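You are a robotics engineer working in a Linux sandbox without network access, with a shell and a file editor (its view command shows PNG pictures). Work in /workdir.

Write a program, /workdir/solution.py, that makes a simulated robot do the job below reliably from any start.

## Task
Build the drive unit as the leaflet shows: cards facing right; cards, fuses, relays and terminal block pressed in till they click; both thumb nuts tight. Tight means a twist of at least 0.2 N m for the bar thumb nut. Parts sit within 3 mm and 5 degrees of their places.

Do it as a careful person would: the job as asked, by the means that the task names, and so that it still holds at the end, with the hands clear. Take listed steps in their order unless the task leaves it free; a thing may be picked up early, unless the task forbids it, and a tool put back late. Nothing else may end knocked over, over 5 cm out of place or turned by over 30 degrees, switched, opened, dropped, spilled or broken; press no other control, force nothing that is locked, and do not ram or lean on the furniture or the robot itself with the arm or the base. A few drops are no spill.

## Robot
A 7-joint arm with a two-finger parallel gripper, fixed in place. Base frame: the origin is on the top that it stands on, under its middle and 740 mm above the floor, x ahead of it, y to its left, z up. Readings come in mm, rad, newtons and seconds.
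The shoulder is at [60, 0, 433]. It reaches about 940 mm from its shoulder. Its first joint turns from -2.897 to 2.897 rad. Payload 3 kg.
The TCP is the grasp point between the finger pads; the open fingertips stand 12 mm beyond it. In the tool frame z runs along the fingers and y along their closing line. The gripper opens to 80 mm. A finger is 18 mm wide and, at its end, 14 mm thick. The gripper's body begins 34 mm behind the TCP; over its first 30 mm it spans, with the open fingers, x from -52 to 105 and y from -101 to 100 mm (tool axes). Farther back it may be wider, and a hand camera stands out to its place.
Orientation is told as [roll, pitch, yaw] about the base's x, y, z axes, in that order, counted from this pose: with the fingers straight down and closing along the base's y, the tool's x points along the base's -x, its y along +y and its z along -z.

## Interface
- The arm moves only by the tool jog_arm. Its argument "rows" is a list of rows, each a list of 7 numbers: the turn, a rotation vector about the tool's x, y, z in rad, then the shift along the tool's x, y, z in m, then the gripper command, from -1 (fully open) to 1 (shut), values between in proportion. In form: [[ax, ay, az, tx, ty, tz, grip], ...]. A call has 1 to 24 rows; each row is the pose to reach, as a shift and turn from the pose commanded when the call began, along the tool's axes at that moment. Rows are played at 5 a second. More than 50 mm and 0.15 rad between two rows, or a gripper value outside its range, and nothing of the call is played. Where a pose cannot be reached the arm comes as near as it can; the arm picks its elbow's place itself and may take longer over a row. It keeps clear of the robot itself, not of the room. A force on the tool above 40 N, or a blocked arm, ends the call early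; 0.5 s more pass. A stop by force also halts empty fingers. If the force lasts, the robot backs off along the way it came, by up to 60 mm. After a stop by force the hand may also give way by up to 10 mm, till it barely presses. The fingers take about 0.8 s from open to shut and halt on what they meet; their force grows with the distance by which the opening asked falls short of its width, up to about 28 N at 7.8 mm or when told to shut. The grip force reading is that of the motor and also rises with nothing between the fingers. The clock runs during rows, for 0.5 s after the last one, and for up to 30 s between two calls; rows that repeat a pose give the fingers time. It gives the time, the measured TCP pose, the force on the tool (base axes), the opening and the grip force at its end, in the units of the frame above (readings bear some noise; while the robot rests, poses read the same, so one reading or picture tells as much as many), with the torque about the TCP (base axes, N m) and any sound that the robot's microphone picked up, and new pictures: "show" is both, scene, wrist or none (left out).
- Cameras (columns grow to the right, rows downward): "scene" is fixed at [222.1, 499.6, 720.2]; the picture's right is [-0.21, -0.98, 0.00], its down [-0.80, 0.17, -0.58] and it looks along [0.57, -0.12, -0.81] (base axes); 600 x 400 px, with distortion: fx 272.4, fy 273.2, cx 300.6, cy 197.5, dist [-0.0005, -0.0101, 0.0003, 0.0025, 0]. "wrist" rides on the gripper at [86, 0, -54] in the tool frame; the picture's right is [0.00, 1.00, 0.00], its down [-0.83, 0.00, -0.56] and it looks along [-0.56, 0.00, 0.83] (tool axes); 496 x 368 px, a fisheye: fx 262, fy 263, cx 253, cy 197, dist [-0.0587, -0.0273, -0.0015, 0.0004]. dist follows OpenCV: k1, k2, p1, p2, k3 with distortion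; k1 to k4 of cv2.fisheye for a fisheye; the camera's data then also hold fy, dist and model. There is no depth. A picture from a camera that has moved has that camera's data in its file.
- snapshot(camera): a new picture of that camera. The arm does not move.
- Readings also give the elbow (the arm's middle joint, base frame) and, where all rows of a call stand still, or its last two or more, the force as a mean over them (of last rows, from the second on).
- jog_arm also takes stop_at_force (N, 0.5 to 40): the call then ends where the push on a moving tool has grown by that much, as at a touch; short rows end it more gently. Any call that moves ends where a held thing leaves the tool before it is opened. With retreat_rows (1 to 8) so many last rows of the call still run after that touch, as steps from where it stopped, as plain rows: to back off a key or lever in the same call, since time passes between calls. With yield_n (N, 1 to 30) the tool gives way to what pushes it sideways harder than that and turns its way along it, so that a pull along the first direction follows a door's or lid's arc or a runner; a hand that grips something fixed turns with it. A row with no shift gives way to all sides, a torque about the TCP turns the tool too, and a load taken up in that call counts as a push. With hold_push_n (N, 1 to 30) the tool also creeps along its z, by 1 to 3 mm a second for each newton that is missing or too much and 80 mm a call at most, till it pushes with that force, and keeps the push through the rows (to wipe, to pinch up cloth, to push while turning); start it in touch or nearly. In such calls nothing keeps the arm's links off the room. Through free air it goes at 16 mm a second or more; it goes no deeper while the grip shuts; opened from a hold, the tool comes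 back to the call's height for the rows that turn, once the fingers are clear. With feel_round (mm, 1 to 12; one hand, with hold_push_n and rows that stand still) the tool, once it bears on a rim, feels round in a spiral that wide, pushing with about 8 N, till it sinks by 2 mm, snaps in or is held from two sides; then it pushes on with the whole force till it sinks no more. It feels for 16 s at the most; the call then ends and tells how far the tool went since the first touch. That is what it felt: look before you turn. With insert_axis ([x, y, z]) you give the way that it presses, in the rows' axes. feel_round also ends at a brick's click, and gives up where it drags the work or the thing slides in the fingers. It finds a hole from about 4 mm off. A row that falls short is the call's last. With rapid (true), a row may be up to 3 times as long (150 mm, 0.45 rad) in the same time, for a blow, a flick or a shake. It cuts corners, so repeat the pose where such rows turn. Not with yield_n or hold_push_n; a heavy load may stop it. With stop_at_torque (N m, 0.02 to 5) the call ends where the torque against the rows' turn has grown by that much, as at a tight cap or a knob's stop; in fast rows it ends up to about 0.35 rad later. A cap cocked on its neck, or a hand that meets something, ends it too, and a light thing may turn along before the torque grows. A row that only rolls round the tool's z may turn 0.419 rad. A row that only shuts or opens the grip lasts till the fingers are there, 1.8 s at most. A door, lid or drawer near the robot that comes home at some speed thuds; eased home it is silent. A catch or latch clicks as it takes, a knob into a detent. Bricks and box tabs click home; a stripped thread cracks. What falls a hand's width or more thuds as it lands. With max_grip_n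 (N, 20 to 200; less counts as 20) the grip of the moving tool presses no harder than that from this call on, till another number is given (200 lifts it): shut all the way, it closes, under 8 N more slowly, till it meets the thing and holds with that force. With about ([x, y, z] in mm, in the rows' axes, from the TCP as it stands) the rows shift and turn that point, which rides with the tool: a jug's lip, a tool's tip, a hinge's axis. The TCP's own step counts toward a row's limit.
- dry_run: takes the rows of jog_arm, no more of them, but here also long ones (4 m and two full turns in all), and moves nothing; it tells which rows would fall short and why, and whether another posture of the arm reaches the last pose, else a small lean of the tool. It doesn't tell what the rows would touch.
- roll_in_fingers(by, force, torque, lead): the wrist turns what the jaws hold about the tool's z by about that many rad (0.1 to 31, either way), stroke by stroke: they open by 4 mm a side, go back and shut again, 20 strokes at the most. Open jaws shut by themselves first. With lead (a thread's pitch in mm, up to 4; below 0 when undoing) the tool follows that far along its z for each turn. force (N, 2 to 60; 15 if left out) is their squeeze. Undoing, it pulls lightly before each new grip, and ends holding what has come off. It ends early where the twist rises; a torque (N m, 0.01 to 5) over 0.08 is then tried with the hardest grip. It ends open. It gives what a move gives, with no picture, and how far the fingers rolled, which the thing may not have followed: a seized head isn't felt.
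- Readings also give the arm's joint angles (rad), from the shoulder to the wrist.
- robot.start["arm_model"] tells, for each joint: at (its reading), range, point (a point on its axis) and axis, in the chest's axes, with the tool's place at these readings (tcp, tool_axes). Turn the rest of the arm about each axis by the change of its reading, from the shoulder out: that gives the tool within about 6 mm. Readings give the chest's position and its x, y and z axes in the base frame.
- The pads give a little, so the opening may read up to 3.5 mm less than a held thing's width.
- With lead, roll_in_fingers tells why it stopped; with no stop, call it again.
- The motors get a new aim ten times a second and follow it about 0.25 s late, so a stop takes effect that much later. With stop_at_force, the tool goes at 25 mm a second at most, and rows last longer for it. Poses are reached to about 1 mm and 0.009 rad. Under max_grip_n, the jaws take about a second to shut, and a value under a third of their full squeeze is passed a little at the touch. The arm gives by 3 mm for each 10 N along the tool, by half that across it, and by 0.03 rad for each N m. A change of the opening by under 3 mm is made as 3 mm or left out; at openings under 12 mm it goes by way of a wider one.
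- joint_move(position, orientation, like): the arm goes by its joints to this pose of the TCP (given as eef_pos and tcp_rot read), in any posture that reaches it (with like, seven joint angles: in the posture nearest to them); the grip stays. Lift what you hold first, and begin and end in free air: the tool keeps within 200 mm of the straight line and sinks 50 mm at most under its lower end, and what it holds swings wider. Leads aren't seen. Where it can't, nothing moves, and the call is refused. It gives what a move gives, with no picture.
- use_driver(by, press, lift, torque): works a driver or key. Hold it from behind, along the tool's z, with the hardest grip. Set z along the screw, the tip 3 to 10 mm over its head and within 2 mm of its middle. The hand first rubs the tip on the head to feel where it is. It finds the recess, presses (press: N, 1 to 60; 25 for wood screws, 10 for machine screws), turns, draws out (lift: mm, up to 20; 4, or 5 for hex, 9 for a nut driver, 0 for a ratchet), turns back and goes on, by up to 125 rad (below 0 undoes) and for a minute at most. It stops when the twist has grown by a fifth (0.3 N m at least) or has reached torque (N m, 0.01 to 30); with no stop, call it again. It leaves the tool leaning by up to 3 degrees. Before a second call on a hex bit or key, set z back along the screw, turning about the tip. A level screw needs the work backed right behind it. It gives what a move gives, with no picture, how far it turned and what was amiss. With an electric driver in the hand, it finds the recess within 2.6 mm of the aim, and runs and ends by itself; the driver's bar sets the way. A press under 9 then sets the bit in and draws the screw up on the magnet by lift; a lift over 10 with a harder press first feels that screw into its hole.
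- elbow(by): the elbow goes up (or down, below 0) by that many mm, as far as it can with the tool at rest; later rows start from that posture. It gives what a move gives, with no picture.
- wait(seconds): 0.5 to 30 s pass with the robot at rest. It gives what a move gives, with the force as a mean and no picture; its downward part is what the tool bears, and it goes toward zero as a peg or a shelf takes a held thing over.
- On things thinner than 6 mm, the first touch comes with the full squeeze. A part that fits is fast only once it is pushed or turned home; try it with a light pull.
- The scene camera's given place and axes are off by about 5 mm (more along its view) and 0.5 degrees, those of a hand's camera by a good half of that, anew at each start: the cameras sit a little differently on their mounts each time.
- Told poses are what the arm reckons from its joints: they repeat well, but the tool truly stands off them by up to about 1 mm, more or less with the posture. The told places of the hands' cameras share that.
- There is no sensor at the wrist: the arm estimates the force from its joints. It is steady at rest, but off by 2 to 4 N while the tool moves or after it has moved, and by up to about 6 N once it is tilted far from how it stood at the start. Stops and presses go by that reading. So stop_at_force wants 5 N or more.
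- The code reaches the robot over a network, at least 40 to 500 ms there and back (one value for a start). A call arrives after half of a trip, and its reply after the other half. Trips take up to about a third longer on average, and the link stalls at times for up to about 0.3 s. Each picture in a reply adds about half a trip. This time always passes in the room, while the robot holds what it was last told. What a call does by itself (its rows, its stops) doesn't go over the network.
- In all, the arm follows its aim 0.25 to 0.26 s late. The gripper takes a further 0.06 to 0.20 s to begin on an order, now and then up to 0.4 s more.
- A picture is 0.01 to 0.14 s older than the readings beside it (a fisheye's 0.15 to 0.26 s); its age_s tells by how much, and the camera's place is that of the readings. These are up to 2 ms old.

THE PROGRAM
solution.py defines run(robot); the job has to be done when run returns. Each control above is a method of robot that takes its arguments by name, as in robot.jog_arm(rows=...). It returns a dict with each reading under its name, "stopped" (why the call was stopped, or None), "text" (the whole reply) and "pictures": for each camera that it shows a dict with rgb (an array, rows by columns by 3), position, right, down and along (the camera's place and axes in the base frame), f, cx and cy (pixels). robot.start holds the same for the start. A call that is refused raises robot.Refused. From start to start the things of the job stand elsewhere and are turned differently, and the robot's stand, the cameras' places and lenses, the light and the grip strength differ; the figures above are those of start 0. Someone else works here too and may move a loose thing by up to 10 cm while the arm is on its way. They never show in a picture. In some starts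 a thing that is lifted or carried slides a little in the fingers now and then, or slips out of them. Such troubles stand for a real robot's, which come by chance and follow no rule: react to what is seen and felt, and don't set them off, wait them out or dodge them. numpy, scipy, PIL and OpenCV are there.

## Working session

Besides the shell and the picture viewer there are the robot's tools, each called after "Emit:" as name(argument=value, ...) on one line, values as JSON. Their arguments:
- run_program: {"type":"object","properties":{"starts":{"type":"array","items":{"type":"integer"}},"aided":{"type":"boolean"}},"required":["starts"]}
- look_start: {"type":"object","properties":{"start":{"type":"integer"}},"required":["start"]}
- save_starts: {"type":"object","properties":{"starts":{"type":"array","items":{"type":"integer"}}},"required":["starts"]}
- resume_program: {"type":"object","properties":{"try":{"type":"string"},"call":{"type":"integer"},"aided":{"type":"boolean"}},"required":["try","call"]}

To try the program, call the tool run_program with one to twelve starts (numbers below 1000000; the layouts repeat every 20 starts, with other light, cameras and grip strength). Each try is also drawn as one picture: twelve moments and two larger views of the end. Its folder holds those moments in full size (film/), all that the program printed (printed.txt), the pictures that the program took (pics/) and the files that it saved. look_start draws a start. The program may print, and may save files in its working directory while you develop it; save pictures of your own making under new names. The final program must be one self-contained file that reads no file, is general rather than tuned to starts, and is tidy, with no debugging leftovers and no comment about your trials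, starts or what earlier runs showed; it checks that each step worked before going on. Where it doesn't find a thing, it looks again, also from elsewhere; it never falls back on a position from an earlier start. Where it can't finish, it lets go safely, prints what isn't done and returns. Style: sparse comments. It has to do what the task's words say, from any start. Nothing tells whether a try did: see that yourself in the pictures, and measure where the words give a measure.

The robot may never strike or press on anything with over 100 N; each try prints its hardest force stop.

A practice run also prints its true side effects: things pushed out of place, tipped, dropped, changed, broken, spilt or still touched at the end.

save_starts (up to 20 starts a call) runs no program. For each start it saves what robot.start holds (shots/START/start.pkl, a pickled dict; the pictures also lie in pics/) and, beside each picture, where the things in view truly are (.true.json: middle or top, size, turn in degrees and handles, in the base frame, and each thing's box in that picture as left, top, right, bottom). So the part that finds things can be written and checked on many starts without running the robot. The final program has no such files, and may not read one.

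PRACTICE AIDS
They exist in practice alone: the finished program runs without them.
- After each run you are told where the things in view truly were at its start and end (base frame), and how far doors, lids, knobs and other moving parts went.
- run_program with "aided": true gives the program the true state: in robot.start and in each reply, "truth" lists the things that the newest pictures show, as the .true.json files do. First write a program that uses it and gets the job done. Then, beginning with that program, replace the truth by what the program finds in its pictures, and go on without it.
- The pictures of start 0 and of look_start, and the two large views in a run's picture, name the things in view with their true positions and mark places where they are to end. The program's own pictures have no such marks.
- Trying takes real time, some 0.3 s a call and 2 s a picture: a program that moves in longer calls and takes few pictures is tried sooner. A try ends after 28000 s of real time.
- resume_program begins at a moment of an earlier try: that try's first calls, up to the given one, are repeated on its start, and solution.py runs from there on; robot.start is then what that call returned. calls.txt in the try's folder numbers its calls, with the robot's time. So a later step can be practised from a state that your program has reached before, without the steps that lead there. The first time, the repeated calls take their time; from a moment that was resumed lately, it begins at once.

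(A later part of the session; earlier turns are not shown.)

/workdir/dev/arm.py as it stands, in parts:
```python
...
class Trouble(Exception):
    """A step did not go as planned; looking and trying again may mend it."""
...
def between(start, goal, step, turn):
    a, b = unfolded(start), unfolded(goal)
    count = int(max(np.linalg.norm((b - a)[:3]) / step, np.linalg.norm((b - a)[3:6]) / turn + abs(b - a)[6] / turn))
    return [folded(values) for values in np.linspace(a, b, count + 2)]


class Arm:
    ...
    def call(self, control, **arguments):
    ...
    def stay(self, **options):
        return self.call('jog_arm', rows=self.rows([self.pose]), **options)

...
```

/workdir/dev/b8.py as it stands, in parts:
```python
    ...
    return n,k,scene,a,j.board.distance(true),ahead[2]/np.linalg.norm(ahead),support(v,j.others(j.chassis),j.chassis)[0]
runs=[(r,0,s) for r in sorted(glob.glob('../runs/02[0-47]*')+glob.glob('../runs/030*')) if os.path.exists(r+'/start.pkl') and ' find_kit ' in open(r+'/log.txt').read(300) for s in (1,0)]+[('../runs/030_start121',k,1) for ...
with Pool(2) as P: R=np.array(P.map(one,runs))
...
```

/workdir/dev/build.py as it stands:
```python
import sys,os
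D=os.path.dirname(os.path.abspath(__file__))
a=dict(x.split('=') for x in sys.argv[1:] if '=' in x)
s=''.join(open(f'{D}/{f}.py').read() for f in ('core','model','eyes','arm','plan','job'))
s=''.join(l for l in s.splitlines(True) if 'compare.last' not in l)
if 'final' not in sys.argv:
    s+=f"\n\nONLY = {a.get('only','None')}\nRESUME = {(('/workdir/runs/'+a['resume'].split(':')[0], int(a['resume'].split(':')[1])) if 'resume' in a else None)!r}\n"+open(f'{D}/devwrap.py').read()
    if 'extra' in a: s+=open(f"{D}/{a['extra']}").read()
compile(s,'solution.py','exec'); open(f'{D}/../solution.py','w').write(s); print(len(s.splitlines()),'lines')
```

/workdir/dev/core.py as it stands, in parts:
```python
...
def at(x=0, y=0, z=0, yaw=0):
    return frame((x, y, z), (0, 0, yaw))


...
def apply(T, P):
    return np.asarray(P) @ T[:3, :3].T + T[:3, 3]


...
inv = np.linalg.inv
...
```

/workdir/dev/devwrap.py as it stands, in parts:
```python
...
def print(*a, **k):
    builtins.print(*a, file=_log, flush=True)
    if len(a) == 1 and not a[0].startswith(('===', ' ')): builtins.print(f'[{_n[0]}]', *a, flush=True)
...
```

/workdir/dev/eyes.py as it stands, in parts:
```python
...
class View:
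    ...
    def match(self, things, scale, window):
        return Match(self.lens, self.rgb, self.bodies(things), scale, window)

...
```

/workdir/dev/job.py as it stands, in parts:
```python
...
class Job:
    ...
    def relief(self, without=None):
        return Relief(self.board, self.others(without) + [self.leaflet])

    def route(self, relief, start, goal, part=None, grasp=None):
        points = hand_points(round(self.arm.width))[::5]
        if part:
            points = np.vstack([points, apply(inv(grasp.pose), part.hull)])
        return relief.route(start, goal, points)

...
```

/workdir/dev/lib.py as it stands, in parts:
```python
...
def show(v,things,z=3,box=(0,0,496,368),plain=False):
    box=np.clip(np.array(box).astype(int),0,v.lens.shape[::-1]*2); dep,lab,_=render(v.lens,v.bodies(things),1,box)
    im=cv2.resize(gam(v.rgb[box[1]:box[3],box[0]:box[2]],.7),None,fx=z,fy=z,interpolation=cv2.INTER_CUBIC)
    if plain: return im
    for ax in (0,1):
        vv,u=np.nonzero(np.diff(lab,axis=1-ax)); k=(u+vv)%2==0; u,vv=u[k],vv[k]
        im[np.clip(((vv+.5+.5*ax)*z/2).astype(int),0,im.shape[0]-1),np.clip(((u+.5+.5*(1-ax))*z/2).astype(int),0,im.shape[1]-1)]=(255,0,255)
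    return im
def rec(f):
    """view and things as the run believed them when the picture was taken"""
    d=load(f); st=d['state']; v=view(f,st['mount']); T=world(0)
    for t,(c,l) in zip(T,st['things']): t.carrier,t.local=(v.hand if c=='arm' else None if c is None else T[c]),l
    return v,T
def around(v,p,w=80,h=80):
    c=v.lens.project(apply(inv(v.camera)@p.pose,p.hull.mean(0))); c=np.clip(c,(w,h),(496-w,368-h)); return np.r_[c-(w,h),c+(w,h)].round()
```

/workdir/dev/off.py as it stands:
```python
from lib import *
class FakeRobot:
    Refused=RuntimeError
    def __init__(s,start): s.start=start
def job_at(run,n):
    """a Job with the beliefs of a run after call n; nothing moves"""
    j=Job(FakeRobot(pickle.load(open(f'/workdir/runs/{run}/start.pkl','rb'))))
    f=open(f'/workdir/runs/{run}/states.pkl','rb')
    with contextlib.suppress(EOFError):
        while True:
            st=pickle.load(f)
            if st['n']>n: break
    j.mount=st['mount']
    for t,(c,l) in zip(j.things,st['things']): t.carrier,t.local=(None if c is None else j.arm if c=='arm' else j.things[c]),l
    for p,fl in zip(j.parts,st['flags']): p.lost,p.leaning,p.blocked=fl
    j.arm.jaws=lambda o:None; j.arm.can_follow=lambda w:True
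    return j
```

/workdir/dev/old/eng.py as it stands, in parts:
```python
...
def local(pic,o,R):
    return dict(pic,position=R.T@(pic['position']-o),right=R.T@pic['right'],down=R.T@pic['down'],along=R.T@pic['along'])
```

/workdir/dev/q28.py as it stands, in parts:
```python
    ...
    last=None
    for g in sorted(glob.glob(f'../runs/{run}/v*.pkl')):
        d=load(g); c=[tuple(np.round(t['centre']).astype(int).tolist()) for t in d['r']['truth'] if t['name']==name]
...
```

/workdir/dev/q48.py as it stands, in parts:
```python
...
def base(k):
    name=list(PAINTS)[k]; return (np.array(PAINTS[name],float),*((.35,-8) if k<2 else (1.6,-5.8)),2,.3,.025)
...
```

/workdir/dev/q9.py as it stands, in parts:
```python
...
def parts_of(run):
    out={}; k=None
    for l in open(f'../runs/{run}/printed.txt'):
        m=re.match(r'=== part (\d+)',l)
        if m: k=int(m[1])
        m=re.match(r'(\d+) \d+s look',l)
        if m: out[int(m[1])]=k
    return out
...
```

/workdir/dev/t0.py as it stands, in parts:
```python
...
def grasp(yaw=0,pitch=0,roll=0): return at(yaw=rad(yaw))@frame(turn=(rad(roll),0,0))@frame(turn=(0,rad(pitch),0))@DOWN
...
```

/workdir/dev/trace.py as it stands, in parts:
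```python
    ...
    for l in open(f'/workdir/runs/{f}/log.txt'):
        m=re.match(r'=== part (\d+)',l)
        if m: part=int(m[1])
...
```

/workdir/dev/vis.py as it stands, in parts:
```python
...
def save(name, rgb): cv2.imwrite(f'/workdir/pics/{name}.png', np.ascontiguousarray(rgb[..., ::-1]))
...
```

```bash
cd /workdir/dev; cat > x8.py <<'E'

# drop each listed part once, early in its carry
_align, _inst2 = Job.align, Job.install
_done = set()
def align(j, part, base, place, entry):
    k = j.parts.index(part); a = j.arm
    if k in DROPS and k not in _done:
        _done.add(k)
        way = j.route(j.relief(part), a.pose, base.pose @ place @ at(z=entry + 50) @ inv(part.local), part, j.grasp)
        way = [pose for p, q in zip([a.pose] + way, way) for pose in between(p, q, 40, .125)[1:]]
        far = [np.linalg.norm((p - a.pose)[:2, 3]) for p in way]
        n = min(int(np.searchsorted(np.maximum.accumulate(far), DROPS[k] - 20)), len(way) - 3, 18)
        rows = a.rows(way[:n + 4])
        for r in rows[n:]: r[6] = 1 - (j.grasp.width + 8) / 40
        with contextlib.suppress(Trouble): a.call('jog_arm', rows=rows)
        a.stay(); a.opening = 0; a.stay(); print(f'DROP {k} {part.name} at row {n} of {len(way)} far {far[n]:.0f}')
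        raise Trouble('it slipped out of the fingers')
    return _align(j, part, base, place, entry)
def install2(j, part):
    r = _inst2(j, part); k = j.parts.index(part)
    if not r and k not in _failed: _failed.add(k); return False
    return True
_failed = set()
Job.align, Job.install = align, install2
_run2 = run
def run(robot):
    global DROPS
    import zlib
    r = np.random.default_rng(zlib.crc32(robot.start['pictures']['scene']['rgb'].tobytes()))
    ks = [*r.choice(7, 4, replace=False), *(7 + r.choice(6, 2, replace=False)), 13 + r.choice(3)]
    DROPS = {int(k): r.uniform(0, 100) for k in ks}
    _run2(robot)
E
cat devwrap.py | head -70; python3 build.py extra=x8.py
```

```text
# ================================================================ DEV ONLY
import pickle, time as _time, os, sys, traceback
np.set_printoptions(suppress=True, precision=2, linewidth=250); _U = np.array([1, 1, 1, 1e3, 1e3, 1e3])
import builtins
_log = open('log.txt', 'w')
def print(*a, **k):
    builtins.print(*a, file=_log, flush=True)
    if len(a) == 1 and not a[0].startswith(('===', ' ')): builtins.print(f'[{_n[0]}]', *a, flush=True)
_n = [0]
_skip = ('time', 'eef_pos', 'tcp_rot', 'ft_force', 'ft_torque', 'grip_width', 'finger_force', 'joint angles', 'elbow', 'chest position', 'chest axes', "joints allow a turn about the tool's z of", 'mean force')
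class _Spy:
    def __init__(s, robot): s._r = robot; s.Refused = robot.Refused; s.start = robot.start; s.n = 0; s.job = None; s.t0 = _time.time(); s.log = open('states.pkl', 'wb')
    def __getattr__(s, name):
        def f(**kw):
            s.n += 1; _n[0] = s.n; t = _time.time()
            try: r = getattr(s._r, name)(**kw)
            except s.Refused as e: print(s.n, name, 'REFUSED', e); raise
            if name == 'dry_run': print(s.n, 'dry', r['text'][:200].replace('\n', '|'), f'{_time.time()-t:.1f}s'); return r
            j = s.job; K = inv(j.chassis.pose); who = [x.name for x in traceback.extract_stack()[:-1] if x.name in vars(Job)]
            extra = '|'.join(l for l in r['text'].split('\n') if l.split(':')[0] not in _skip and 'picture' not in l and 'stops so far' not in l)
            held = [p for p in j.parts if p.carrier is j.arm]; old = j.arm.reply; j.arm.reply = r
            where = ('seat', (twist_of(inv(j.chassis.pose @ held[0].seat) @ held[0].pose) * _U).round(1)) if held else ('tcp', apply(K, r['eef_pos']).round(1))
            print(s.n, f"{r['time']:.0f}s", '.'.join(who[-2:]), name[:4] if name != 'jog_arm' else len(kw['rows']), *where, 'F', (K[:3, :3] @ r['ft_force']).round(1), 'w', r['grip_width'],
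                  *(['q', np.round(r['joint angles'], 1)] if who and who[-1] in ('go', 'withdraw') else []), *(['T', np.round(r['ft_torque'], 2)] if 'tighten' in who else []), extra[:330], flush=True)
            T = [t for t in r.get('truth', []) if 'centre' in t]
            if who and who[-1] in ('tighten', 'run_down') and T: t = min(T, key=lambda t: np.linalg.norm(np.subtract(t['centre'], r['eef_pos']))); print('   nut', t['centre'], t['yaw'])
            if who and who[-1] in ('recover', 'look') and ('recover' in who or 'hunt' in who) and T: print('   truth', [(t['name'], t['centre'], t['yaw'], t.get('tilt')) for t in T if min(np.linalg.norm(apply(p.pose, p.hull.mean(0)) - t['centre']) for p in j.parts) > 12])
            j.arm.reply = old; pickle.dump(dict(_state(j), n=s.n), s.log); s.log.flush()
            return r
        return f
def _all(j): return [j.board, j.chassis, *j.parts]
def _state(j): return dict(flags=[(p.lost, p.leaning, p.blocked) for p in j.parts], mount=j.mount, things=[('arm' if t.carrier is j.arm else _all(j).index(t.carrier) if t.carrier else None, t.local) for t in _all(j)], opening=j.arm.opening, grasp=j.grasp and (j.grasp.pose, j.grasp.width), doubt=j.grip_doubt and (_all(j).index(j.grip_doubt.thing), j.grip_doubt.expected, j.grip_doubt.information))
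_likeness = Evidence.likeness
def likeness(*a):
    r = _likeness(*a)
    if sys._getframe(1).f_code.co_name == 'confirm': print('   colour', round(r, 2))
    return r
Evidence.likeness = likeness
_look, _fit, _support, _choose = Job.look, fit, support, Job.choose_grasp
def look(j):
    v = _look(j); s = j.arm.robot; r = j.arm.reply
    pickle.dump(dict(pic=r['pictures']['wrist'], r={k: x for k, x in r.items() if k != 'pictures'}, state=_state(j), who=[x.name for x in traceback.extract_stack() if x.name in vars(Job)]), open(f'v{s.n:04d}.pkl', 'wb')); return v
def fit(view, things, doubts, scales):
    t = _time.time(); H = _fit(view, things, doubts, scales)
    if len(view) > 1: return H
    print('   fit', *[f'{d.thing.name} {(d.shift * _U).round(1)}' for d in doubts], f'{_time.time()-t:.1f}s'); return H
def support(view, others, thing, *a):
    r = _support(view, others, thing, *a); print('   like', thing.name, (r * 100).round().astype(int)); return r
def choose(j, part, *a, **k):
    g = _choose(j, part, *a, **k); print('   grasp', g and (Rotation.from_matrix((g.pose @ inv(DOWN))[:3, :3]).as_euler('ZXY', degrees=True).round(), g.pose[:3, 3].round(1), g.width)); return g
Job.look, Job.choose_grasp = look, choose
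_init, _install, _find, _cal = Job.__init__, Job.install, Job.find_kit, Job.calibrate
def init(j, robot):
    _init(j, robot); robot.job = j
def find(j):
    if not RESUME: return _find(j)
    st = _resumed(); j.mount = st['mount']; j.arm.opening = st['opening']; j.arm.robot.n = st['n']
    for t, (c, l) in zip(_all(j), st['things']): t.carrier, t.local = (None if c is None else j.arm if c == 'arm' else _all(j)[c]), l
    for p, f in zip(j.parts, st.get('flags', ())): p.lost, p.leaning, p.blocked = f
    if st['grasp']:
        j.grasp = Grasp(*st['grasp']); j.grip_doubt = Doubt(_all(j)[st['doubt'][0]], np.ones(6)); j.grip_doubt.expected, j.grip_doubt.information = st['doubt'][1:]
    if 'experiment' in globals(): experiment(j); raise Trouble('experiment over')
def _resumed():
    f = open(RESUME[0] + '/states.pkl', 'rb'); last = None
    with contextlib.suppress(EOFError):
        while True:
            st = pickle.load(f)
            if st['n'] > RESUME[1]: return dict(st, n=RESUME[1], opening=last["opening"])
1723 lines
```

Emit:
run_program(starts=[41,43,44,46,47,50,52,55], aided=true)

```text
start 41: the program ran to its end; ended at 2895 s after 1623 calls; force stops 1, the hardest at 40 N; side effects: none; picture: runs/033_start41/film.png
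truly, at the start (base frame, mm): smoothing capacitor middle [571.0, 434.0, 32.0], turned 45.0 degrees; cooling fan middle [624.0, 487.0, 33.0], turned 45.0 degrees; card clamp bar middle [576.0, 139.0, 20.0], turned 45.0 degrees; cartridge fuse middle [705.0, 292.0, 21.0], turned 45.0 degrees; cartridge fuse middle [751.0, 338.0, 21.0], turned 45.0 degrees; brake relay middle [659.0, 331.0, 26.0], turned 45.0 degrees; brake relay middle [701.0, 373.0, 26.0], turned 45.0 degrees; terminal block middle [627.0, 391.0, 20.0], turned 45.0 degrees; processor card middle [225.0, 45.0, 44.0], turned 45.0 degrees; axis driver card middle [264.0, 84.0, 44.0], turned 45.0 degrees; axis driver card middle [301.0, 121.0, 44.0], turned 45.0 degrees; axis driver card middle [308.0, -34.0, 44.0], turned 45.0 degrees; axis driver card middle [345.0, 3.0, 44.0], turned 45.0 degrees; axis driver card middle [382.0, 40.0, 44.0], turned 45.0 degrees; bar thumb nut middle [744.0, 416.0, 16.0], turned 45.0 degrees; bar thumb nut middle [698.0, 462.0, 16.0], turned 45.0 degrees
truly, at the end (base frame, mm): smoothing capacitor middle [518.0, 290.0, 43.0], turned -114.0 degrees; cooling fan middle [551.0, 312.0, 44.0], turned 48.0 degrees; card clamp bar middle [447.0, 180.0, 96.0], turned 48.0 degrees; cartridge fuse middle [456.0, 80.0, 28.0], turned 48.0 degrees; cartridge fuse middle [497.0, 125.0, 28.0], turned 48.0 degrees; brake relay middle [534.0, 167.0, 37.0], turned 48.0 degrees; brake relay middle [564.0, 199.0, 37.0], turned 47.0 degrees; terminal block middle [601.0, 239.0, 31.0], turned 47.0 degrees; processor card middle [401.0, 130.0, 55.0], turned 48.0 degrees; axis driver card middle [421.0, 152.0, 55.0], turned 48.0 degrees; axis driver card middle [458.0, 192.0, 55.0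], turned 48.0 degrees; axis driver card middle [439.0, 172.0, 55.0], turned 48.0 degrees; axis driver card middle [248.0, 27.0, 25.0], turned -133.0 degrees; axis driver card middle [623.0, 443.0, 17.0], turned -142.0 degrees; bar thumb nut middle [382.0, 109.0, 108.0], turned 26.0 degrees; bar thumb nut middle [511.0, 251.0, 108.0], turned 19.0 degrees
[77] DROP 2 relay at row 0 of 11 far 0
[77] relay: it slipped out of the fingers
[127] DROP 3 relay at row 3 of 12 far 44
[127] relay: it slipped out of the fingers
[213] DROP 5 capacitor at row 4 of 9 far 62
[213] capacitor: it slipped out of the fingers
[298] DROP 6 fan at row 4 of 11 far 60
[298] fan: it slipped out of the fingers
[430] DROP 9 axis card at row 0 of 15 far 0
[430] axis card: it slipped out of the fingers
[529] DROP 11 axis card at row 3 of 15 far 46
[529] axis card: it slipped out of the fingers
[579] axis card: it did not go in
[608] axis card: it did not go in
[640] axis card: it did not go in
[699] axis card: it did not go in
[729] axis card: it did not go in
[757] axis card: it did not go in
[784] axis card: the hand met something
[847] axis card: it did not go down
[868] axis card: it did not go down
[942] FAILED 11
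[946] axis card: it is not where it was
[966] axis card: there is no way to take it
[979] axis card: there is no way to take it
[983] FAILED 12
[986] axis card: it is not where it was
[1009] axis card: it is not where it was
[1027] axis card: the hand touched something
[1073] axis card: the hand touched something
[1130] axis card: the hand touched something
[1187] axis card: the hand touched something
[1236] axis card: the hand touched something
[1289] axis card: the hand touched something
[1378] axis card: it is not where it was
[1382] FAILED 11
[1393] axis card: there is no way to take it
[1406] axis card: there is no way to take it
[1410] FAILED 12
[1422] DROP 13 clamp bar at row 1 of 11 far 16
[1422] clamp bar: it slipped out of the fingers
[1545] thumb nut: the hand touched something
[1623] The drive unit is built.
[1623] END real 5486s cpu 910s

start 43: the program ran to its end; ended at 2941 s after 1308 calls; force stops 3, the hardest at 42 N; side effects: none; picture: runs/033_start43/film.png
truly, at the start (base frame, mm): smoothing capacitor middle [571.0, 434.0, 32.0], turned 45.0 degrees; cooling fan middle [624.0, 487.0, 33.0], turned 45.0 degrees; card clamp bar middle [576.0, 139.0, 20.0], turned 45.0 degrees; cartridge fuse middle [705.0, 292.0, 21.0], turned 45.0 degrees; cartridge fuse middle [751.0, 338.0, 21.0], turned 45.0 degrees; brake relay middle [659.0, 331.0, 26.0], turned 45.0 degrees; brake relay middle [701.0, 373.0, 26.0], turned 45.0 degrees; terminal block middle [627.0, 391.0, 20.0], turned 45.0 degrees; processor card middle [225.0, 45.0, 44.0], turned 45.0 degrees; axis driver card middle [264.0, 84.0, 44.0], turned 45.0 degrees; axis driver card middle [301.0, 121.0, 44.0], turned 45.0 degrees; axis driver card middle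 [308.0, -34.0, 44.0], turned 45.0 degrees; axis driver card middle [345.0, 3.0, 44.0], turned 45.0 degrees; axis driver card middle [382.0, 40.0, 44.0], turned 45.0 degrees; bar thumb nut middle [744.0, 416.0, 16.0], turned 45.0 degrees; bar thumb nut middle [698.0, 462.0, 16.0], turned 45.0 degrees
truly, at the end (base frame, mm): smoothing capacitor middle [523.0, 317.0, 43.0], turned 45.0 degrees; cooling fan middle [557.0, 336.0, 44.0], turned 45.0 degrees; card clamp bar middle [537.0, 145.0, 12.0], turned 44.0 degrees; cartridge fuse middle [452.0, 111.0, 28.0], turned 45.0 degrees; cartridge fuse middle [495.0, 153.0, 28.0], turned -135.0 degrees; brake relay middle [534.0, 193.0, 37.0], turned 45.0 degrees; brake relay middle [565.0, 224.0, 37.0], turned 45.0 degrees; terminal block middle [604.0, 262.0, 31.0], turned 45.0 degrees; processor card middle [418.0, 182.0, 83.0], turned 45.0 degrees; axis driver card middle [263.0, 83.0, 44.0], turned 45.0 degrees; axis driver card middle [458.0, 221.0, 55.0], turned 45.0 degrees; axis driver card middle [266.0, -74.0, 10.0], turned 46.0 degrees; axis driver card middle [471.0, 232.0, 79.0], turned -136.0 degrees; axis driver card middle [440.0, 203.0, 56.0], turned 45.0 degrees; bar thumb nut middle [380.0, 142.0, 108.0], turned 45.0 degrees; bar thumb nut middle [514.0, 278.0, 108.0], turned 45.0 degrees
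 fingers
[155] relay: it is not where it was
[209] DROP 4 terminal block at row 3 of 9 far 43
[209] terminal block: it slipped out of the fingers
[294] DROP 6 fan at row 0 of 11 far 0
[294] fan: it slipped out of the fingers
[350] processor card: it slipped out of the fingers
[362] processor card: there is no way to take it
[377] processor card: it is not where it was
[408] processor card: it is not where it was
[419] processor card: there is no way to take it
[423] FAILED 7
[423] axis card: there is no way to take it
[434] axis card: there is no way to take it
[438] FAILED 8
[448] axis card: the hand touched something
[452] axis card: the hand touched something
[456] axis card: the hand touched something
[460] axis card: the hand touched something
[464] axis card: the hand touched something
[468] axis card: the hand touched something
[472] axis card: the hand touched something
[476] axis card: the hand touched something
[480] axis card: the hand touched something
[484] axis card: the hand touched something
[516] FAILED 9
[553] axis card: it did not go in
[570] axis card: it did not go in
[644] axis card: it did not go in
[663] axis card: the hand met something
[678] axis card: the hand met something
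[714] axis card: it did not go in
[745] axis card: the hand met something
[784] axis card: it slipped out of the fingers
[823] axis card: it was not found
[827] FAILED 11
[839] DROP 12 axis card at row 0 of 14 far 0
[839] axis card: it slipped out of the fingers
[851] axis card: there is no way to take it
[862] axis card: there is no way to take it
[866] FAILED 12
[875] processor card: there is no way to take it
[890] processor card: it is not where it was
[904] processor card: it is not where it was
[915] processor card: there is no way to take it
[919] FAILED 7
[928] axis card: there is no way to take it
[948] axis card: there is no way to take it
[952] FAILED 8
[955] axis card: it is not where it was
[1032] axis card: it was not found
[1069] axis card: it was not found
[1072] FAILED 11
[1081] axis card: there is no way to take it
[1092] axis card: there is no way to take it
[1096] FAILED 12
[1108] DROP 13 clamp bar at row 4 of 11 far 65
[1108] clamp bar: it slipped out of the fingers
[1120] clamp bar: there is no way to take it
[1131] clamp bar: there is no way to take it
[1134] FAILED 13
[1143] clamp bar: there is no way to take it
[1154] clamp bar: there is no way to take it
[1158] FAILED 13
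[1308] The drive unit is built.
[1308] END real 5353s cpu 1015s

start 44: the program ran to its end; ended at 2777 s after 1209 calls; force stops 0; side effects: none; picture: runs/033_start44/film.png
truly, at the start (base frame, mm): smoothing capacitor middle [571.0, 434.0, 32.0], turned 45.0 degrees; cooling fan middle [624.0, 487.0, 33.0], turned 45.0 degrees; card clamp bar middle [576.0, 139.0, 20.0], turned 45.0 degrees; cartridge fuse middle [705.0, 292.0, 21.0], turned 45.0 degrees; cartridge fuse middle [751.0, 338.0, 21.0], turned 45.0 degrees; brake relay middle [659.0, 331.0, 26.0], turned 45.0 degrees; brake relay middle [701.0, 373.0, 26.0], turned 45.0 degrees; terminal block middle [627.0, 391.0, 20.0], turned 45.0 degrees; processor card middle [225.0, 45.0, 44.0], turned 45.0 degrees; axis driver card middle [264.0, 84.0, 44.0], turned 45.0 degrees; axis driver card middle [301.0, 121.0, 44.0], turned 45.0 degrees; axis driver card middle [308.0, -34.0, 44.0], turned 45.0 degrees; axis driver card middle [345.0, 3.0, 44.0], turned 45.0 degrees; axis driver card middle [382.0, 40.0, 44.0], turned 45.0 degrees; bar thumb nut middle [744.0, 416.0, 16.0], turned 45.0 degrees; bar thumb nut middle [698.0, 462.0, 16.0], turned 45.0 degrees
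truly, at the end (base frame, mm): smoothing capacitor middle [526.0, 319.0, 43.0], turned -113.0 degrees; cooling fan middle [559.0, 339.0, 44.0], turned -135.0 degrees; card clamp bar middle [450.0, 212.0, 96.0], turned 45.0 degrees; cartridge fuse middle [454.0, 112.0, 28.0], turned 45.0 degrees; cartridge fuse middle [497.0, 155.0, 28.0], turned 45.0 degrees; brake relay middle [537.0, 195.0, 37.0], turned 46.0 degrees; brake relay middle [568.0, 226.0, 37.0], turned 45.0 degrees; terminal block middle [606.0, 264.0, 31.0], turned 45.0 degrees; processor card middle [402.0, 164.0, 55.0], turned 45.0 degrees; axis driver card middle [423.0, 186.0, 55.0], turned 45.0 degrees; axis driver card middle [331.0, 153.0, 19.0], turned 32.0 degrees; axis driver card middle [442.0, 205.0, 55.0], turned 45.0 degrees; axis driver card middle [480.0, 243.0, 55.0], turned 45.0 degrees; axis driver card middle [500.0, 262.0, 55.0], turned 45.0 degrees; bar thumb nut middle [382.0, 145.0, 108.0], turned 22.0 degrees; bar thumb nut middle [517.0, 280.0, 108.0], turned 21.0 degrees
[48] DROP 1 fuse at row 1 of 16 far 22
[48] fuse: it slipped out of the fingers
[160] DROP 3 relay at row 3 of 12 far 44
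[160] relay: it slipped out of the fingers
[246] DROP 5 capacitor at row 4 of 9 far 62
[246] capacitor: it slipped out of the fingers
[343] DROP 6 fan at row 4 of 10 far 68
[343] fan: it slipped out of the fingers
[442] fan: it is not where it was
[491] fan: it is not where it was
[664] DROP 10 axis card at row 2 of 12 far 21
[664] axis card: it slipped out of the fingers
[676] axis card: there is no way to take it
[687] axis card: there is no way to take it
[691] FAILED 10
[743] DROP 12 axis card at row 5 of 14 far 91
[743] axis card: it slipped out of the fingers
[901] axis card: it did not go down
[995] axis card: there is no way to take it
[1006] axis card: there is no way to take it
[1010] FAILED 10
[1120] DROP 15 thumb nut at row 5 of 16 far 79
[1120] thumb nut: it slipped out of the fingers
[1209] The drive unit is built.
[1209] END real 4945s cpu 805s

start 46: the program ran to its end; ended at 1802 s after 836 calls; force stops 0; side effects: none; picture: runs/033_start46/film.png
truly, at the start (base frame, mm): smoothing capacitor middle [571.0, 434.0, 32.0], turned 45.0 degrees; cooling fan middle [624.0, 487.0, 33.0], turned 45.0 degrees; card clamp bar middle [576.0, 139.0, 20.0], turned 45.0 degrees; cartridge fuse middle [705.0, 292.0, 21.0], turned 45.0 degrees; cartridge fuse middle [751.0, 338.0, 21.0], turned 45.0 degrees; brake relay middle [659.0, 331.0, 26.0], turned 45.0 degrees; brake relay middle [701.0, 373.0, 26.0], turned 45.0 degrees; terminal block middle [627.0, 391.0, 20.0], turned 45.0 degrees; processor card middle [225.0, 45.0, 44.0], turned 45.0 degrees; axis driver card middle [264.0, 84.0, 44.0], turned 45.0 degrees; axis driver card middle [301.0, 121.0, 44.0], turned 45.0 degrees; axis driver card middle [308.0, -34.0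, 44.0], turned 45.0 degrees; axis driver card middle [345.0, 3.0, 44.0], turned 45.0 degrees; axis driver card middle [382.0, 40.0, 44.0], turned 45.0 degrees; bar thumb nut middle [744.0, 416.0, 16.0], turned 45.0 degrees; bar thumb nut middle [698.0, 462.0, 16.0], turned 45.0 degrees
truly, at the end (base frame, mm): smoothing capacitor middle [524.0, 319.0, 43.0], turned 52.0 degrees; cooling fan middle [558.0, 339.0, 44.0], turned 45.0 degrees; card clamp bar middle [450.0, 212.0, 96.0], turned 45.0 degrees; cartridge fuse middle [453.0, 112.0, 28.0], turned 45.0 degrees; cartridge fuse middle [761.0, 328.0, 18.0], turned 96.0 degrees; brake relay middle [536.0, 195.0, 37.0], turned 45.0 degrees; brake relay middle [567.0, 226.0, 37.0], turned 46.0 degrees; terminal block middle [605.0, 264.0, 31.0], turned 45.0 degrees; processor card middle [401.0, 164.0, 55.0], turned 45.0 degrees; axis driver card middle [422.0, 185.0, 55.0], turned 45.0 degrees; axis driver card middle [335.0, 147.0, 19.0], turned 44.0 degrees; axis driver card middle [441.0, 205.0, 56.0], turned 45.0 degrees; axis driver card middle [395.0, 85.0, 19.0], turned 67.0 degrees; axis driver card middle [499.0, 262.0, 55.0], turned 45.0 degrees; bar thumb nut middle [381.0, 144.0, 108.0], turned 15.0 degrees; bar thumb nut middle [516.0, 280.0, 108.0], turned 17.0 degrees
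[24] DROP 0 fuse at row 2 of 15 far 47
[24] fuse: it slipped out of the fingers
[78] DROP 1 fuse at row 0 of 16 far 0
[78] fuse: it slipped out of the fingers
[90] fuse: there is no way to take it
[101] fuse: there is no way to take it
[104] FAILED 1
[147] DROP 3 relay at row 2 of 12 far 22
[147] relay: it slipped out of the fingers
[211] terminal block: it did not go in
[243] capacitor: it is not where it was
[297] DROP 6 fan at row 0 of 10 far 0
[297] fan: it slipped out of the fingers
[459] DROP 10 axis card at row 3 of 12 far 42
[459] axis card: it slipped out of the fingers
[471] axis card: there is no way to take it
[482] axis card: there is no way to take it
[486] FAILED 10
[499] DROP 11 axis card at row 5 of 15 far 91
[499] axis card: it slipped out of the fingers
[511] axis card: there is no way to take it
[522] axis card: there is no way to take it
[526] FAILED 11
[567] fuse: there is no way to take it
[578] fuse: there is no way to take it
[581] FAILED 1
[590] axis card: there is no way to take it
[601] axis card: there is no way to take it
[605] FAILED 10
[614] axis card: there is no way to take it
[625] axis card: there is no way to take it
[629] FAILED 11
[676] DROP 14 thumb nut at row 2 of 23 far 23
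[676] thumb nut: it slipped out of the fingers
[836] The drive unit is built.
[836] END real 3300s cpu 466s

start 47: the program ran to its end; ended at 1655 s after 802 calls; force stops 0; side effects: none; picture: runs/033_start47/film.png
truly, at the start (base frame, mm): smoothing capacitor middle [571.0, 434.0, 32.0], turned 45.0 degrees; cooling fan middle [624.0, 487.0, 33.0], turned 45.0 degrees; card clamp bar middle [576.0, 139.0, 20.0], turned 45.0 degrees; cartridge fuse middle [705.0, 292.0, 21.0], turned 45.0 degrees; cartridge fuse middle [751.0, 338.0, 21.0], turned 45.0 degrees; brake relay middle [659.0, 331.0, 26.0], turned 45.0 degrees; brake relay middle [701.0, 373.0, 26.0], turned 45.0 degrees; terminal block middle [627.0, 391.0, 20.0], turned 45.0 degrees; processor card middle [225.0, 45.0, 44.0], turned 45.0 degrees; axis driver card middle [264.0, 84.0, 44.0], turned 45.0 degrees; axis driver card middle [301.0, 121.0, 44.0], turned 45.0 degrees; axis driver card middle [308.0, -34.0, 44.0], turned 45.0 degrees; axis driver card middle [345.0, 3.0, 44.0], turned 45.0 degrees; axis driver card middle [382.0, 40.0, 44.0], turned 45.0 degrees; bar thumb nut middle [744.0, 416.0, 16.0], turned 45.0 degrees; bar thumb nut middle [698.0, 462.0, 16.0], turned 45.0 degrees
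truly, at the end (base frame, mm): smoothing capacitor middle [525.0, 319.0, 43.0], turned 45.0 degrees; cooling fan middle [559.0, 340.0, 44.0], turned 45.0 degrees; card clamp bar middle [449.0, 213.0, 96.0], turned 45.0 degrees; cartridge fuse middle [454.0, 113.0, 28.0], turned 45.0 degrees; cartridge fuse middle [702.0, 348.0, 13.0], turned 26.0 degrees; brake relay middle [536.0, 195.0, 37.0], turned 45.0 degrees; brake relay middle [567.0, 227.0, 37.0], turned 45.0 degrees; terminal block middle [605.0, 265.0, 31.0], turned 45.0 degrees; processor card middle [236.0, 46.0, 25.0], turned 41.0 degrees; axis driver card middle [422.0, 186.0, 55.0], turned 45.0 degrees; axis driver card middle [461.0, 225.0, 55.0], turned 45.0 degrees; axis driver card middle [441.0, 206.0, 56.0], turned 45.0 degrees; axis driver card middle [361.0, 85.0, 19.0], turned -132.0 degrees; axis driver card middle [499.0, 263.0, 55.0], turned 45.0 degrees; bar thumb nut middle [381.0, 145.0, 108.0], turned 21.0 degrees; bar thumb nut middle [516.0, 280.0, 108.0], turned 22.0 degrees
[23] DROP 0 fuse at row 2 of 16 far 44
[23] fuse: it slipped out of the fingers
[75] DROP 1 fuse at row 2 of 16 far 45
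[75] fuse: it slipped out of the fingers
[87] fuse: there is no way to take it
[98] fuse: there is no way to take it
[101] FAILED 1
[168] DROP 4 terminal block at row 3 of 9 far 42
[168] terminal block: it slipped out of the fingers
[258] DROP 6 fan at row 0 of 11 far 0
[258] fan: it slipped out of the fingers
[312] DROP 7 processor card at row 3 of 13 far 42
[312] processor card: it slipped out of the fingers
[327] processor card: there is no way to take it
[338] processor card: there is no way to take it
[341] FAILED 7
[463] DROP 11 axis card at row 4 of 16 far 64
[463] axis card: it slipped out of the fingers
[475] axis card: there is no way to take it
[486] axis card: there is no way to take it
[490] FAILED 11
[533] fuse: there is no way to take it
[544] fuse: there is no way to take it
[547] FAILED 1
[556] processor card: there is no way to take it
[567] processor card: there is no way to take it
[570] FAILED 7
[579] axis card: there is no way to take it
[590] axis card: there is no way to take it
[594] FAILED 11
[715] DROP 15 thumb nut at row 4 of 16 far 59
[715] thumb nut: it slipped out of the fingers
[802] The drive unit is built.
[802] END real 3286s cpu 471s

start 50: the program ran to its end; ended at 1978 s after 824 calls; force stops 0; side effects: none; picture: runs/033_start50/film.png
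truly, at the start (base frame, mm): smoothing capacitor middle [535.0, 469.0, 32.0], turned 45.0 degrees; cooling fan middle [588.0, 522.0, 33.0], turned 45.0 degrees; card clamp bar middle [540.0, 174.0, 20.0], turned 45.0 degrees; cartridge fuse middle [670.0, 328.0, 21.0], turned 45.0 degrees; cartridge fuse middle [716.0, 373.0, 21.0], turned 45.0 degrees; brake relay middle [624.0, 366.0, 26.0], turned 45.0 degrees; brake relay middle [666.0, 409.0, 26.0], turned 45.0 degrees; terminal block middle [592.0, 427.0, 20.0], turned 45.0 degrees; processor card middle [189.0, 81.0, 44.0], turned 45.0 degrees; axis driver card middle [229.0, 120.0, 44.0], turned 45.0 degrees; axis driver card middle [265.0, 157.0, 44.0], turned 45.0 degrees; axis driver card middle [273.0, 2.0, 44.0], turned 45.0 degrees; axis driver card middle [310.0, 38.0, 44.0], turned 45.0 degrees; axis driver card middle [347.0, 75.0, 44.0], turned 45.0 degrees; bar thumb nut middle [708.0, 451.0, 16.0], turned 45.0 degrees; bar thumb nut middle [662.0, 497.0, 16.0], turned 45.0 degrees
truly, at the end (base frame, mm): smoothing capacitor middle [488.0, 355.0, 43.0], turned 46.0 degrees; cooling fan middle [523.0, 375.0, 44.0], turned 45.0 degrees; card clamp bar middle [413.0, 248.0, 96.0], turned 45.0 degrees; cartridge fuse middle [418.0, 148.0, 28.0], turned 45.0 degrees; cartridge fuse middle [673.0, 355.0, 13.0], turned 56.0 degrees; brake relay middle [631.0, 375.0, 26.0], turned -124.0 degrees; brake relay middle [531.0, 262.0, 37.0], turned 45.0 degrees; terminal block middle [569.0, 300.0, 31.0], turned 44.0 degrees; processor card middle [366.0, 200.0, 55.0], turned 45.0 degrees; axis driver card middle [387.0, 221.0, 55.0], turned 45.0 degrees; axis driver card middle [425.0, 260.0,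 55.0], turned 45.0 degrees; axis driver card middle [406.0, 240.0, 55.0], turned 45.0 degrees; axis driver card middle [347.0, 130.0, 20.0], turned -135.0 degrees; axis driver card middle [416.0, 100.0, 24.0], turned 135.0 degrees; bar thumb nut middle [346.0, 180.0, 108.0], turned 23.0 degrees; bar thumb nut middle [480.0, 315.0, 108.0], turned 22.0 degrees
[49] DROP 1 fuse at row 3 of 16 far 67
[49] fuse: it slipped out of the fingers
[61] fuse: there is no way to take it
[72] fuse: there is no way to take it
[75] FAILED 1
[87] DROP 2 relay at row 4 of 11 far 69
[87] relay: it slipped out of the fingers
[99] relay: there is no way to take it
[110] relay: there is no way to take it
[113] FAILED 2
[151] DROP 4 terminal block at row 2 of 9 far 21
[151] terminal block: it slipped out of the fingers
[183] terminal block: it did not go in
[253] DROP 6 fan at row 5 of 11 far 80
[253] fan: it slipped out of the fingers
[374] axis card: it slipped out of the fingers
[466] axis card: it is not where it was
[477] axis card: there is no way to take it
[488] axis card: there is no way to take it
[491] FAILED 11
[502] DROP 12 axis card at row 3 of 14 far 45
[502] axis card: it slipped out of the fingers
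[514] axis card: there is no way to take it
[525] axis card: there is no way to take it
[529] FAILED 12
[538] fuse: there is no way to take it
[549] fuse: there is no way to take it
[552] FAILED 1
[561] relay: there is no way to take it
[572] relay: there is no way to take it
[575] FAILED 2
[584] axis card: there is no way to take it
[595] axis card: there is no way to take it
[599] FAILED 11
[608] axis card: there is no way to take it
[619] axis card: there is no way to take it
[623] FAILED 12
[667] DROP 14 thumb nut at row 5 of 23 far 90
[667] thumb nut: it slipped out of the fingers
[824] The drive unit is built.
[824] END real 3895s cpu 827s

start 52: the program ran to its end; ended at 1974 s after 923 calls; force stops 0; side effects: none; picture: runs/033_start52/film.png
truly, at the start (base frame, mm): smoothing capacitor middle [606.0, 398.0, 32.0], turned 45.0 degrees; cooling fan middle [659.0, 451.0, 33.0], turned 45.0 degrees; card clamp bar middle [611.0, 103.0, 20.0], turned 45.0 degrees; cartridge fuse middle [740.0, 257.0, 21.0], turned 45.0 degrees; cartridge fuse middle [786.0, 303.0, 21.0], turned 45.0 degrees; brake relay middle [694.0, 296.0, 26.0], turned 45.0 degrees; brake relay middle [737.0, 338.0, 26.0], turned 45.0 degrees; terminal block middle [662.0, 356.0, 20.0], turned 45.0 degrees; processor card middle [260.0, 10.0, 44.0], turned 45.0 degrees; axis driver card middle [299.0, 49.0, 44.0], turned 45.0 degrees; axis driver card middle [336.0, 86.0, 44.0], turned 45.0 degrees; axis driver card middle [344.0, -69.0, 44.0], turned 45.0 degrees; axis driver card middle [381.0, -32.0, 44.0], turned 45.0 degrees; axis driver card middle [417.0, 5.0, 44.0], turned 45.0 degrees; bar thumb nut middle [779.0, 381.0, 16.0], turned 45.0 degrees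; bar thumb nut middle [733.0, 427.0, 16.0], turned 45.0 degrees
truly, at the end (base frame, mm): smoothing capacitor middle [561.0, 284.0, 43.0], turned 45.0 degrees; cooling fan middle [594.0, 304.0, 44.0], turned 45.0 degrees; card clamp bar middle [484.0, 177.0, 96.0], turned 45.0 degrees; cartridge fuse middle [489.0, 78.0, 28.0], turned 45.0 degrees; cartridge fuse middle [532.0, 120.0, 28.0], turned 45.0 degrees; brake relay middle [572.0, 159.0, 37.0], turned -135.0 degrees; brake relay middle [603.0, 191.0, 37.0], turned 45.0 degrees; terminal block middle [641.0, 229.0, 31.0], turned 45.0 degrees; processor card middle [436.0, 130.0, 55.0], turned 45.0 degrees; axis driver card middle [458.0, 151.0, 55.0], turned 45.0 degrees; axis driver card middle [336.0, 86.0, 44.0], turned 45.0 degrees; axis driver card middle [477.0, 170.0, 55.0], turned 45.0 degrees; axis driver card middle [515.0, 208.0, 55.0], turned 45.0 degrees; axis driver card middle [434.0, 47.0, 19.0], turned 38.0 degrees; bar thumb nut middle [416.0, 110.0, 108.0], turned 21.0 degrees; bar thumb nut middle [552.0, 244.0, 108.0], turned 19.0 degrees
[23] DROP 0 fuse at row 3 of 15 far 71
[23] fuse: it slipped out of the fingers
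[116] relay: it is not where it was
[138] DROP 2 relay at row 4 of 10 far 68
[138] relay: it slipped out of the fingers
[154] relay: it is not where it was
[171] relay: it is not where it was
[283] DROP 5 capacitor at row 3 of 9 far 41
[283] capacitor: it slipped out of the fingers
[343] DROP 6 fan at row 3 of 11 far 40
[343] fan: it slipped out of the fingers
[499] DROP 10 axis card at row 0 of 12 far 0
[499] axis card: it slipped out of the fingers
[530] axis card: it was not found
[560] axis card: it was not found
[564] FAILED 10
[609] DROP 12 axis card at row 2 of 15 far 21
[609] axis card: it slipped out of the fingers
[621] axis card: there is no way to take it
[632] axis card: there is no way to take it
[636] FAILED 12
[664] axis card: it was not found
[694] axis card: it was not found
[698] FAILED 10
[707] axis card: there is no way to take it
[718] axis card: there is no way to take it
[722] FAILED 12
[836] DROP 15 thumb nut at row 2 of 16 far 20
[836] thumb nut: it slipped out of the fingers
[923] The drive unit is built.
[923] END real 3745s cpu 600s

start 55: the program ran to its end; ended at 2492 s after 1013 calls; force stops 0; side effects: none; picture: runs/033_start55/film.png
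truly, at the start (base frame, mm): smoothing capacitor middle [710.0, -97.0, 32.0], turned 0.0 degrees; cooling fan middle [785.0, -97.0, 33.0], turned 0.0 degrees; card clamp bar middle [505.0, -309.0, 20.0], turned 0.0 degrees; cartridge fuse middle [705.0, -292.0, 21.0], turned 0.0 degrees; cartridge fuse middle [770.0, -292.0, 21.0], turned 0.0 degrees; brake relay middle [700.0, -232.0, 26.0], turned 0.0 degrees; brake relay middle [760.0, -232.0, 26.0], turned 0.0 degrees; terminal block middle [720.0, -167.0, 20.0], turned 0.0 degrees; processor card middle [191.0, -127.0, 44.0], turned 0.0 degrees; axis driver card middle [246.0, -127.0, 44.0], turned 0.0 degrees; axis driver card middle [298.0, -127.0, 44.0], turned 0.0 degrees; axis driver card middle [194.0, -242.0, 44.0], turned 0.0 degrees; axis driver card middle [246.0, -242.0, 44.0], turned 0.0 degrees; axis driver card middle [298.0, -242.0, 44.0], turned 0.0 degrees; bar thumb nut middle [820.0, -232.0, 16.0], turned 0.0 degrees; bar thumb nut middle [820.0, -167.0, 16.0], turned 0.0 degrees
truly, at the end (base frame, mm): smoothing capacitor middle [597.0, -146.0, 43.0], turned 0.0 degrees; cooling fan middle [635.0, -156.0, 44.0], turned 0.0 degrees; card clamp bar middle [468.0, -168.0, 96.0], turned 0.0 degrees; cartridge fuse middle [399.0, -242.0, 28.0], turned 0.0 degrees; cartridge fuse middle [461.0, -242.0, 28.0], turned 0.0 degrees; brake relay middle [1026.0, -319.0, 11.0], turned 142.0 degrees; brake relay middle [561.0, -242.0, 37.0], turned 0.0 degrees; terminal block middle [615.0, -242.0, 31.0], turned -1.0 degrees; processor card middle [705.0, -126.0, 13.0], turned 180.0 degrees; axis driver card middle [430.0, -168.0, 56.0], turned 0.0 degrees; axis driver card middle [340.0,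 -134.0, 19.0], turned -7.0 degrees; axis driver card middle [457.0, -168.0, 55.0], turned 0.0 degrees; axis driver card middle [511.0, -168.0, 55.0], turned 0.0 degrees; axis driver card middle [538.0, -168.0, 55.0], turned 0.0 degrees; bar thumb nut middle [372.0, -168.0, 108.0], turned -26.0 degrees; bar thumb nut middle [563.0, -168.0, 108.0], turned -23.0 degrees
[23] DROP 0 fuse at row 2 of 15 far 48
[23] fuse: it slipped out of the fingers
[114] DROP 2 relay at row 2 of 11 far 23
[114] relay: it slipped out of the fingers
solution.py:1537: UserWarning: Gimbal lock detected. Setting third angle to zero since it is not possible to uniquely determine all angles.
  self.fetch(part)
[158] relay: it is not where it was
[184] relay: it is not where it was
[205] relay: it was not found
[226] relay: it was not found
[229] FAILED 2
[242] DROP 3 relay at row 0 of 12 far 0
[242] relay: it slipped out of the fingers
[354] DROP 6 fan at row 5 of 10 far 89
[354] fan: it slipped out of the fingers
[414] DROP 7 processor card at row 2 of 13 far 21
[414] processor card: it slipped out of the fingers
[471] processor card: it is not where it was
[482] processor card: there is no way to take it
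[493] processor card: there is no way to take it
[497] FAILED 7
[577] DROP 10 axis card at row 3 of 12 far 42
[577] axis card: it slipped out of the fingers
[589] axis card: there is no way to take it
[600] axis card: there is no way to take it
[604] FAILED 10
[700] relay: it was not found
[727] relay: it was not found
[730] FAILED 2
[739] processor card: there is no way to take it
[750] processor card: there is no way to take it
[753] FAILED 7
[762] axis card: there is no way to take it
[773] axis card: there is no way to take it
[777] FAILED 10
[826] DROP 14 thumb nut at row 2 of 23 far 23
[826] thumb nut: it slipped out of the fingers
[1013] The drive unit is built.
[1013] END real 4385s cpu 756s
```

```bash
cd /workdir/dev; cat > q46.py <<'E'
"""failed recoveries of a run: first 'no way' per part, with the last close view"""
from off import *
import glob,re,sys
cases=[]
for run in sorted(glob.glob('../runs/033*')):
    seen=set(); n=0; k=None
    for l in open(run+'/log.txt'):
        m=re.match(r'=== part (\d+)',l)
        if m: k=int(m[1])
        m=re.match(r'(\d+) \d+s ',l)
        if m: n=int(m[1])
        if 'no way to take' in l and k not in seen:
            seen.add(k); cases.append((os.path.basename(run),k,n))
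pickle.dump(cases,open('stuck.pkl','wb'))
ims=[]
for i,(run,k,n) in enumerate(cases):
    f=[f for f in sorted(glob.glob(f'../runs/{run}/v*.pkl')) if int(f[-8:-4])<=n][-1]
    j=job_at(run,n+1); p=j.parts[k]; v,T=rec(f); T[2+k].carrier=T[0]; T[2+k].local=p.local
    print(i,run[4:],k,p.name[:5],n,apply(p.local,p.middle).round(),'up',p.local[:3,2],'x',p.local[:3,0])
    im=show(v,T,2,around(v,T[2+k],95,80)); cv2.putText(im,str(i),(5,25),0,.9,(255,0,0),2); ims.append(im)
ims+=[ims[0]*0]*(-len(ims)%4)
save('q46',np.vstack([np.hstack(ims[r:r+4]) for r in range(0,12,4)])); save('q46b',np.vstack([np.hstack(ims[r:r+4]) for r in range(12,len(ims),4)]))
E
export OMP_NUM_THREADS=1 OPENBLAS_NUM_THREADS=1; python3 q46.py; sed -n 36,48p model.py; sed -n 1,12p model.py
```

```text
0 start41 12 axis  966 [-286.   57.   25.] up [-1.    0.02  0.07] x [-0.07  0.01 -1.  ]
1 start43 7 proce 362 [-92.  18.  75.] up [-0.13 -0.   -0.99] x [ 0.99  0.   -0.13]
2 start43 8 axis  423 [-258.   58.   44.] up [0.04 0.   1.  ] x [ 1.    0.   -0.04]
3 start43 12 axis  851 [-366.  -54.   10.] up [1.   0.03 0.01] x [ 0.01 -0.   -1.  ]
4 start43 13 clamp 1120 [-21. -91.  12.] up [ 0. -0.  1.] x [ 1.   -0.02 -0.  ]
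5 start44 10 axis  676 [-162.   59.   19.] up [ 0.97 -0.22  0.1 ] x [ 0.1  -0.03 -0.99]
6 start46 1 fuse 90 [ 267. -121.   14.] up [-0.  0.  1.] x [ 0.75  0.66 -0.  ]
7 start46 10 axis  471 [-164.   53.   18.] up [ 0.99 -0.01  0.17] x [ 0.17 -0.06 -0.98]
8 start46 11 axis  511 [-166.  -34.   22.] up [0.91 0.4  0.12] x [ 0.17 -0.1  -0.98]
9 start47 1 fuse 87 [238. -65.  13.] up [-0.  0.  1.] x [ 0.94 -0.35  0.  ]
10 start47 7 proce 327 [-307.   52.   24.] up [-1.    0.03 -0.02] x [-0.02 -0.01  1.  ]
11 start47 11 axis  475 [-184.   -4.   22.] up [ 0.98 -0.05 -0.17] x [-0.18 -0.43 -0.89]
12 start50 1 fuse 61 [213. -64.  12.] up [0. 0. 1.] x [ 0.95  0.32 -0.  ]
13 start50 2 relay 99 [209. -47.  27.] up [ 0. -0. -1.] x [ 1.    0.06 -0.  ]
14 start50 11 axis  477 [-166.  -19.   22.] up [-0.16 -0.99 -0.05] x [-0.14 -0.03  0.99]
15 start50 12 axis  514 [-138.  -87.   23.] up [ 0.96 -0.23 -0.16] x [-0.06  0.38 -0.92]
16 start52 12 axis  621 [-165.  -39.   18.] up [ 0.99 -0.12  0.11] x [ 0.11 -0.02 -0.99]
17 start55 7 proce 482 [199.  59.  13.] up [-1.   -0.01  0.07] x [-0.07  0.01 -1.  ]
18 start55 10 axis  589 [-165.   52.   17.] up [ 0.99 -0.1   0.11] x [ 0.1  -0.04 -0.99]
        solids += [block(x, -56, 40.2, 8, (DECK, 23.4), 'black')]
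        solids += [block(x + 21.35 * i, -56, 2.5, 8, (DECK, 28.6), 'black') for i in SIDES]
        solids += [block(x + 15 * i, -56 + 6.95 * j, 5.9, 2.9, (DECK, 28.9), 'brass') for i in SIDES for j in SIDES]
    return solids


def card_solids(face, handle, middle):
    chips = [Solid((1, 2.8), span(25 * j, 5.8), (19, 36), 'black') for j in SIDES]
    return [block(0, 0, 2, 70, (0, 58), face), block(0, 0, 2.2, 44, (.2, 6), 'brass'), *middle, *chips,
            block(0, 0, 11.6, 39.8, (58, 71.7), handle)]


@dataclass(eq=False)


# ---------------------------------------------------------------- the kit

FLOOR = 8.0
DECK = 18.6
SLOTS = [-105 + 27 * k for k in range(6)]
STUDS = [(-133, 18), (58, 18)]
HOLDERS = [(-315, 58), (-263, 58), (-315, -57), (-211, 58), (-263, -57), (-211, -57)]
SIDES = (-1, 1)
```

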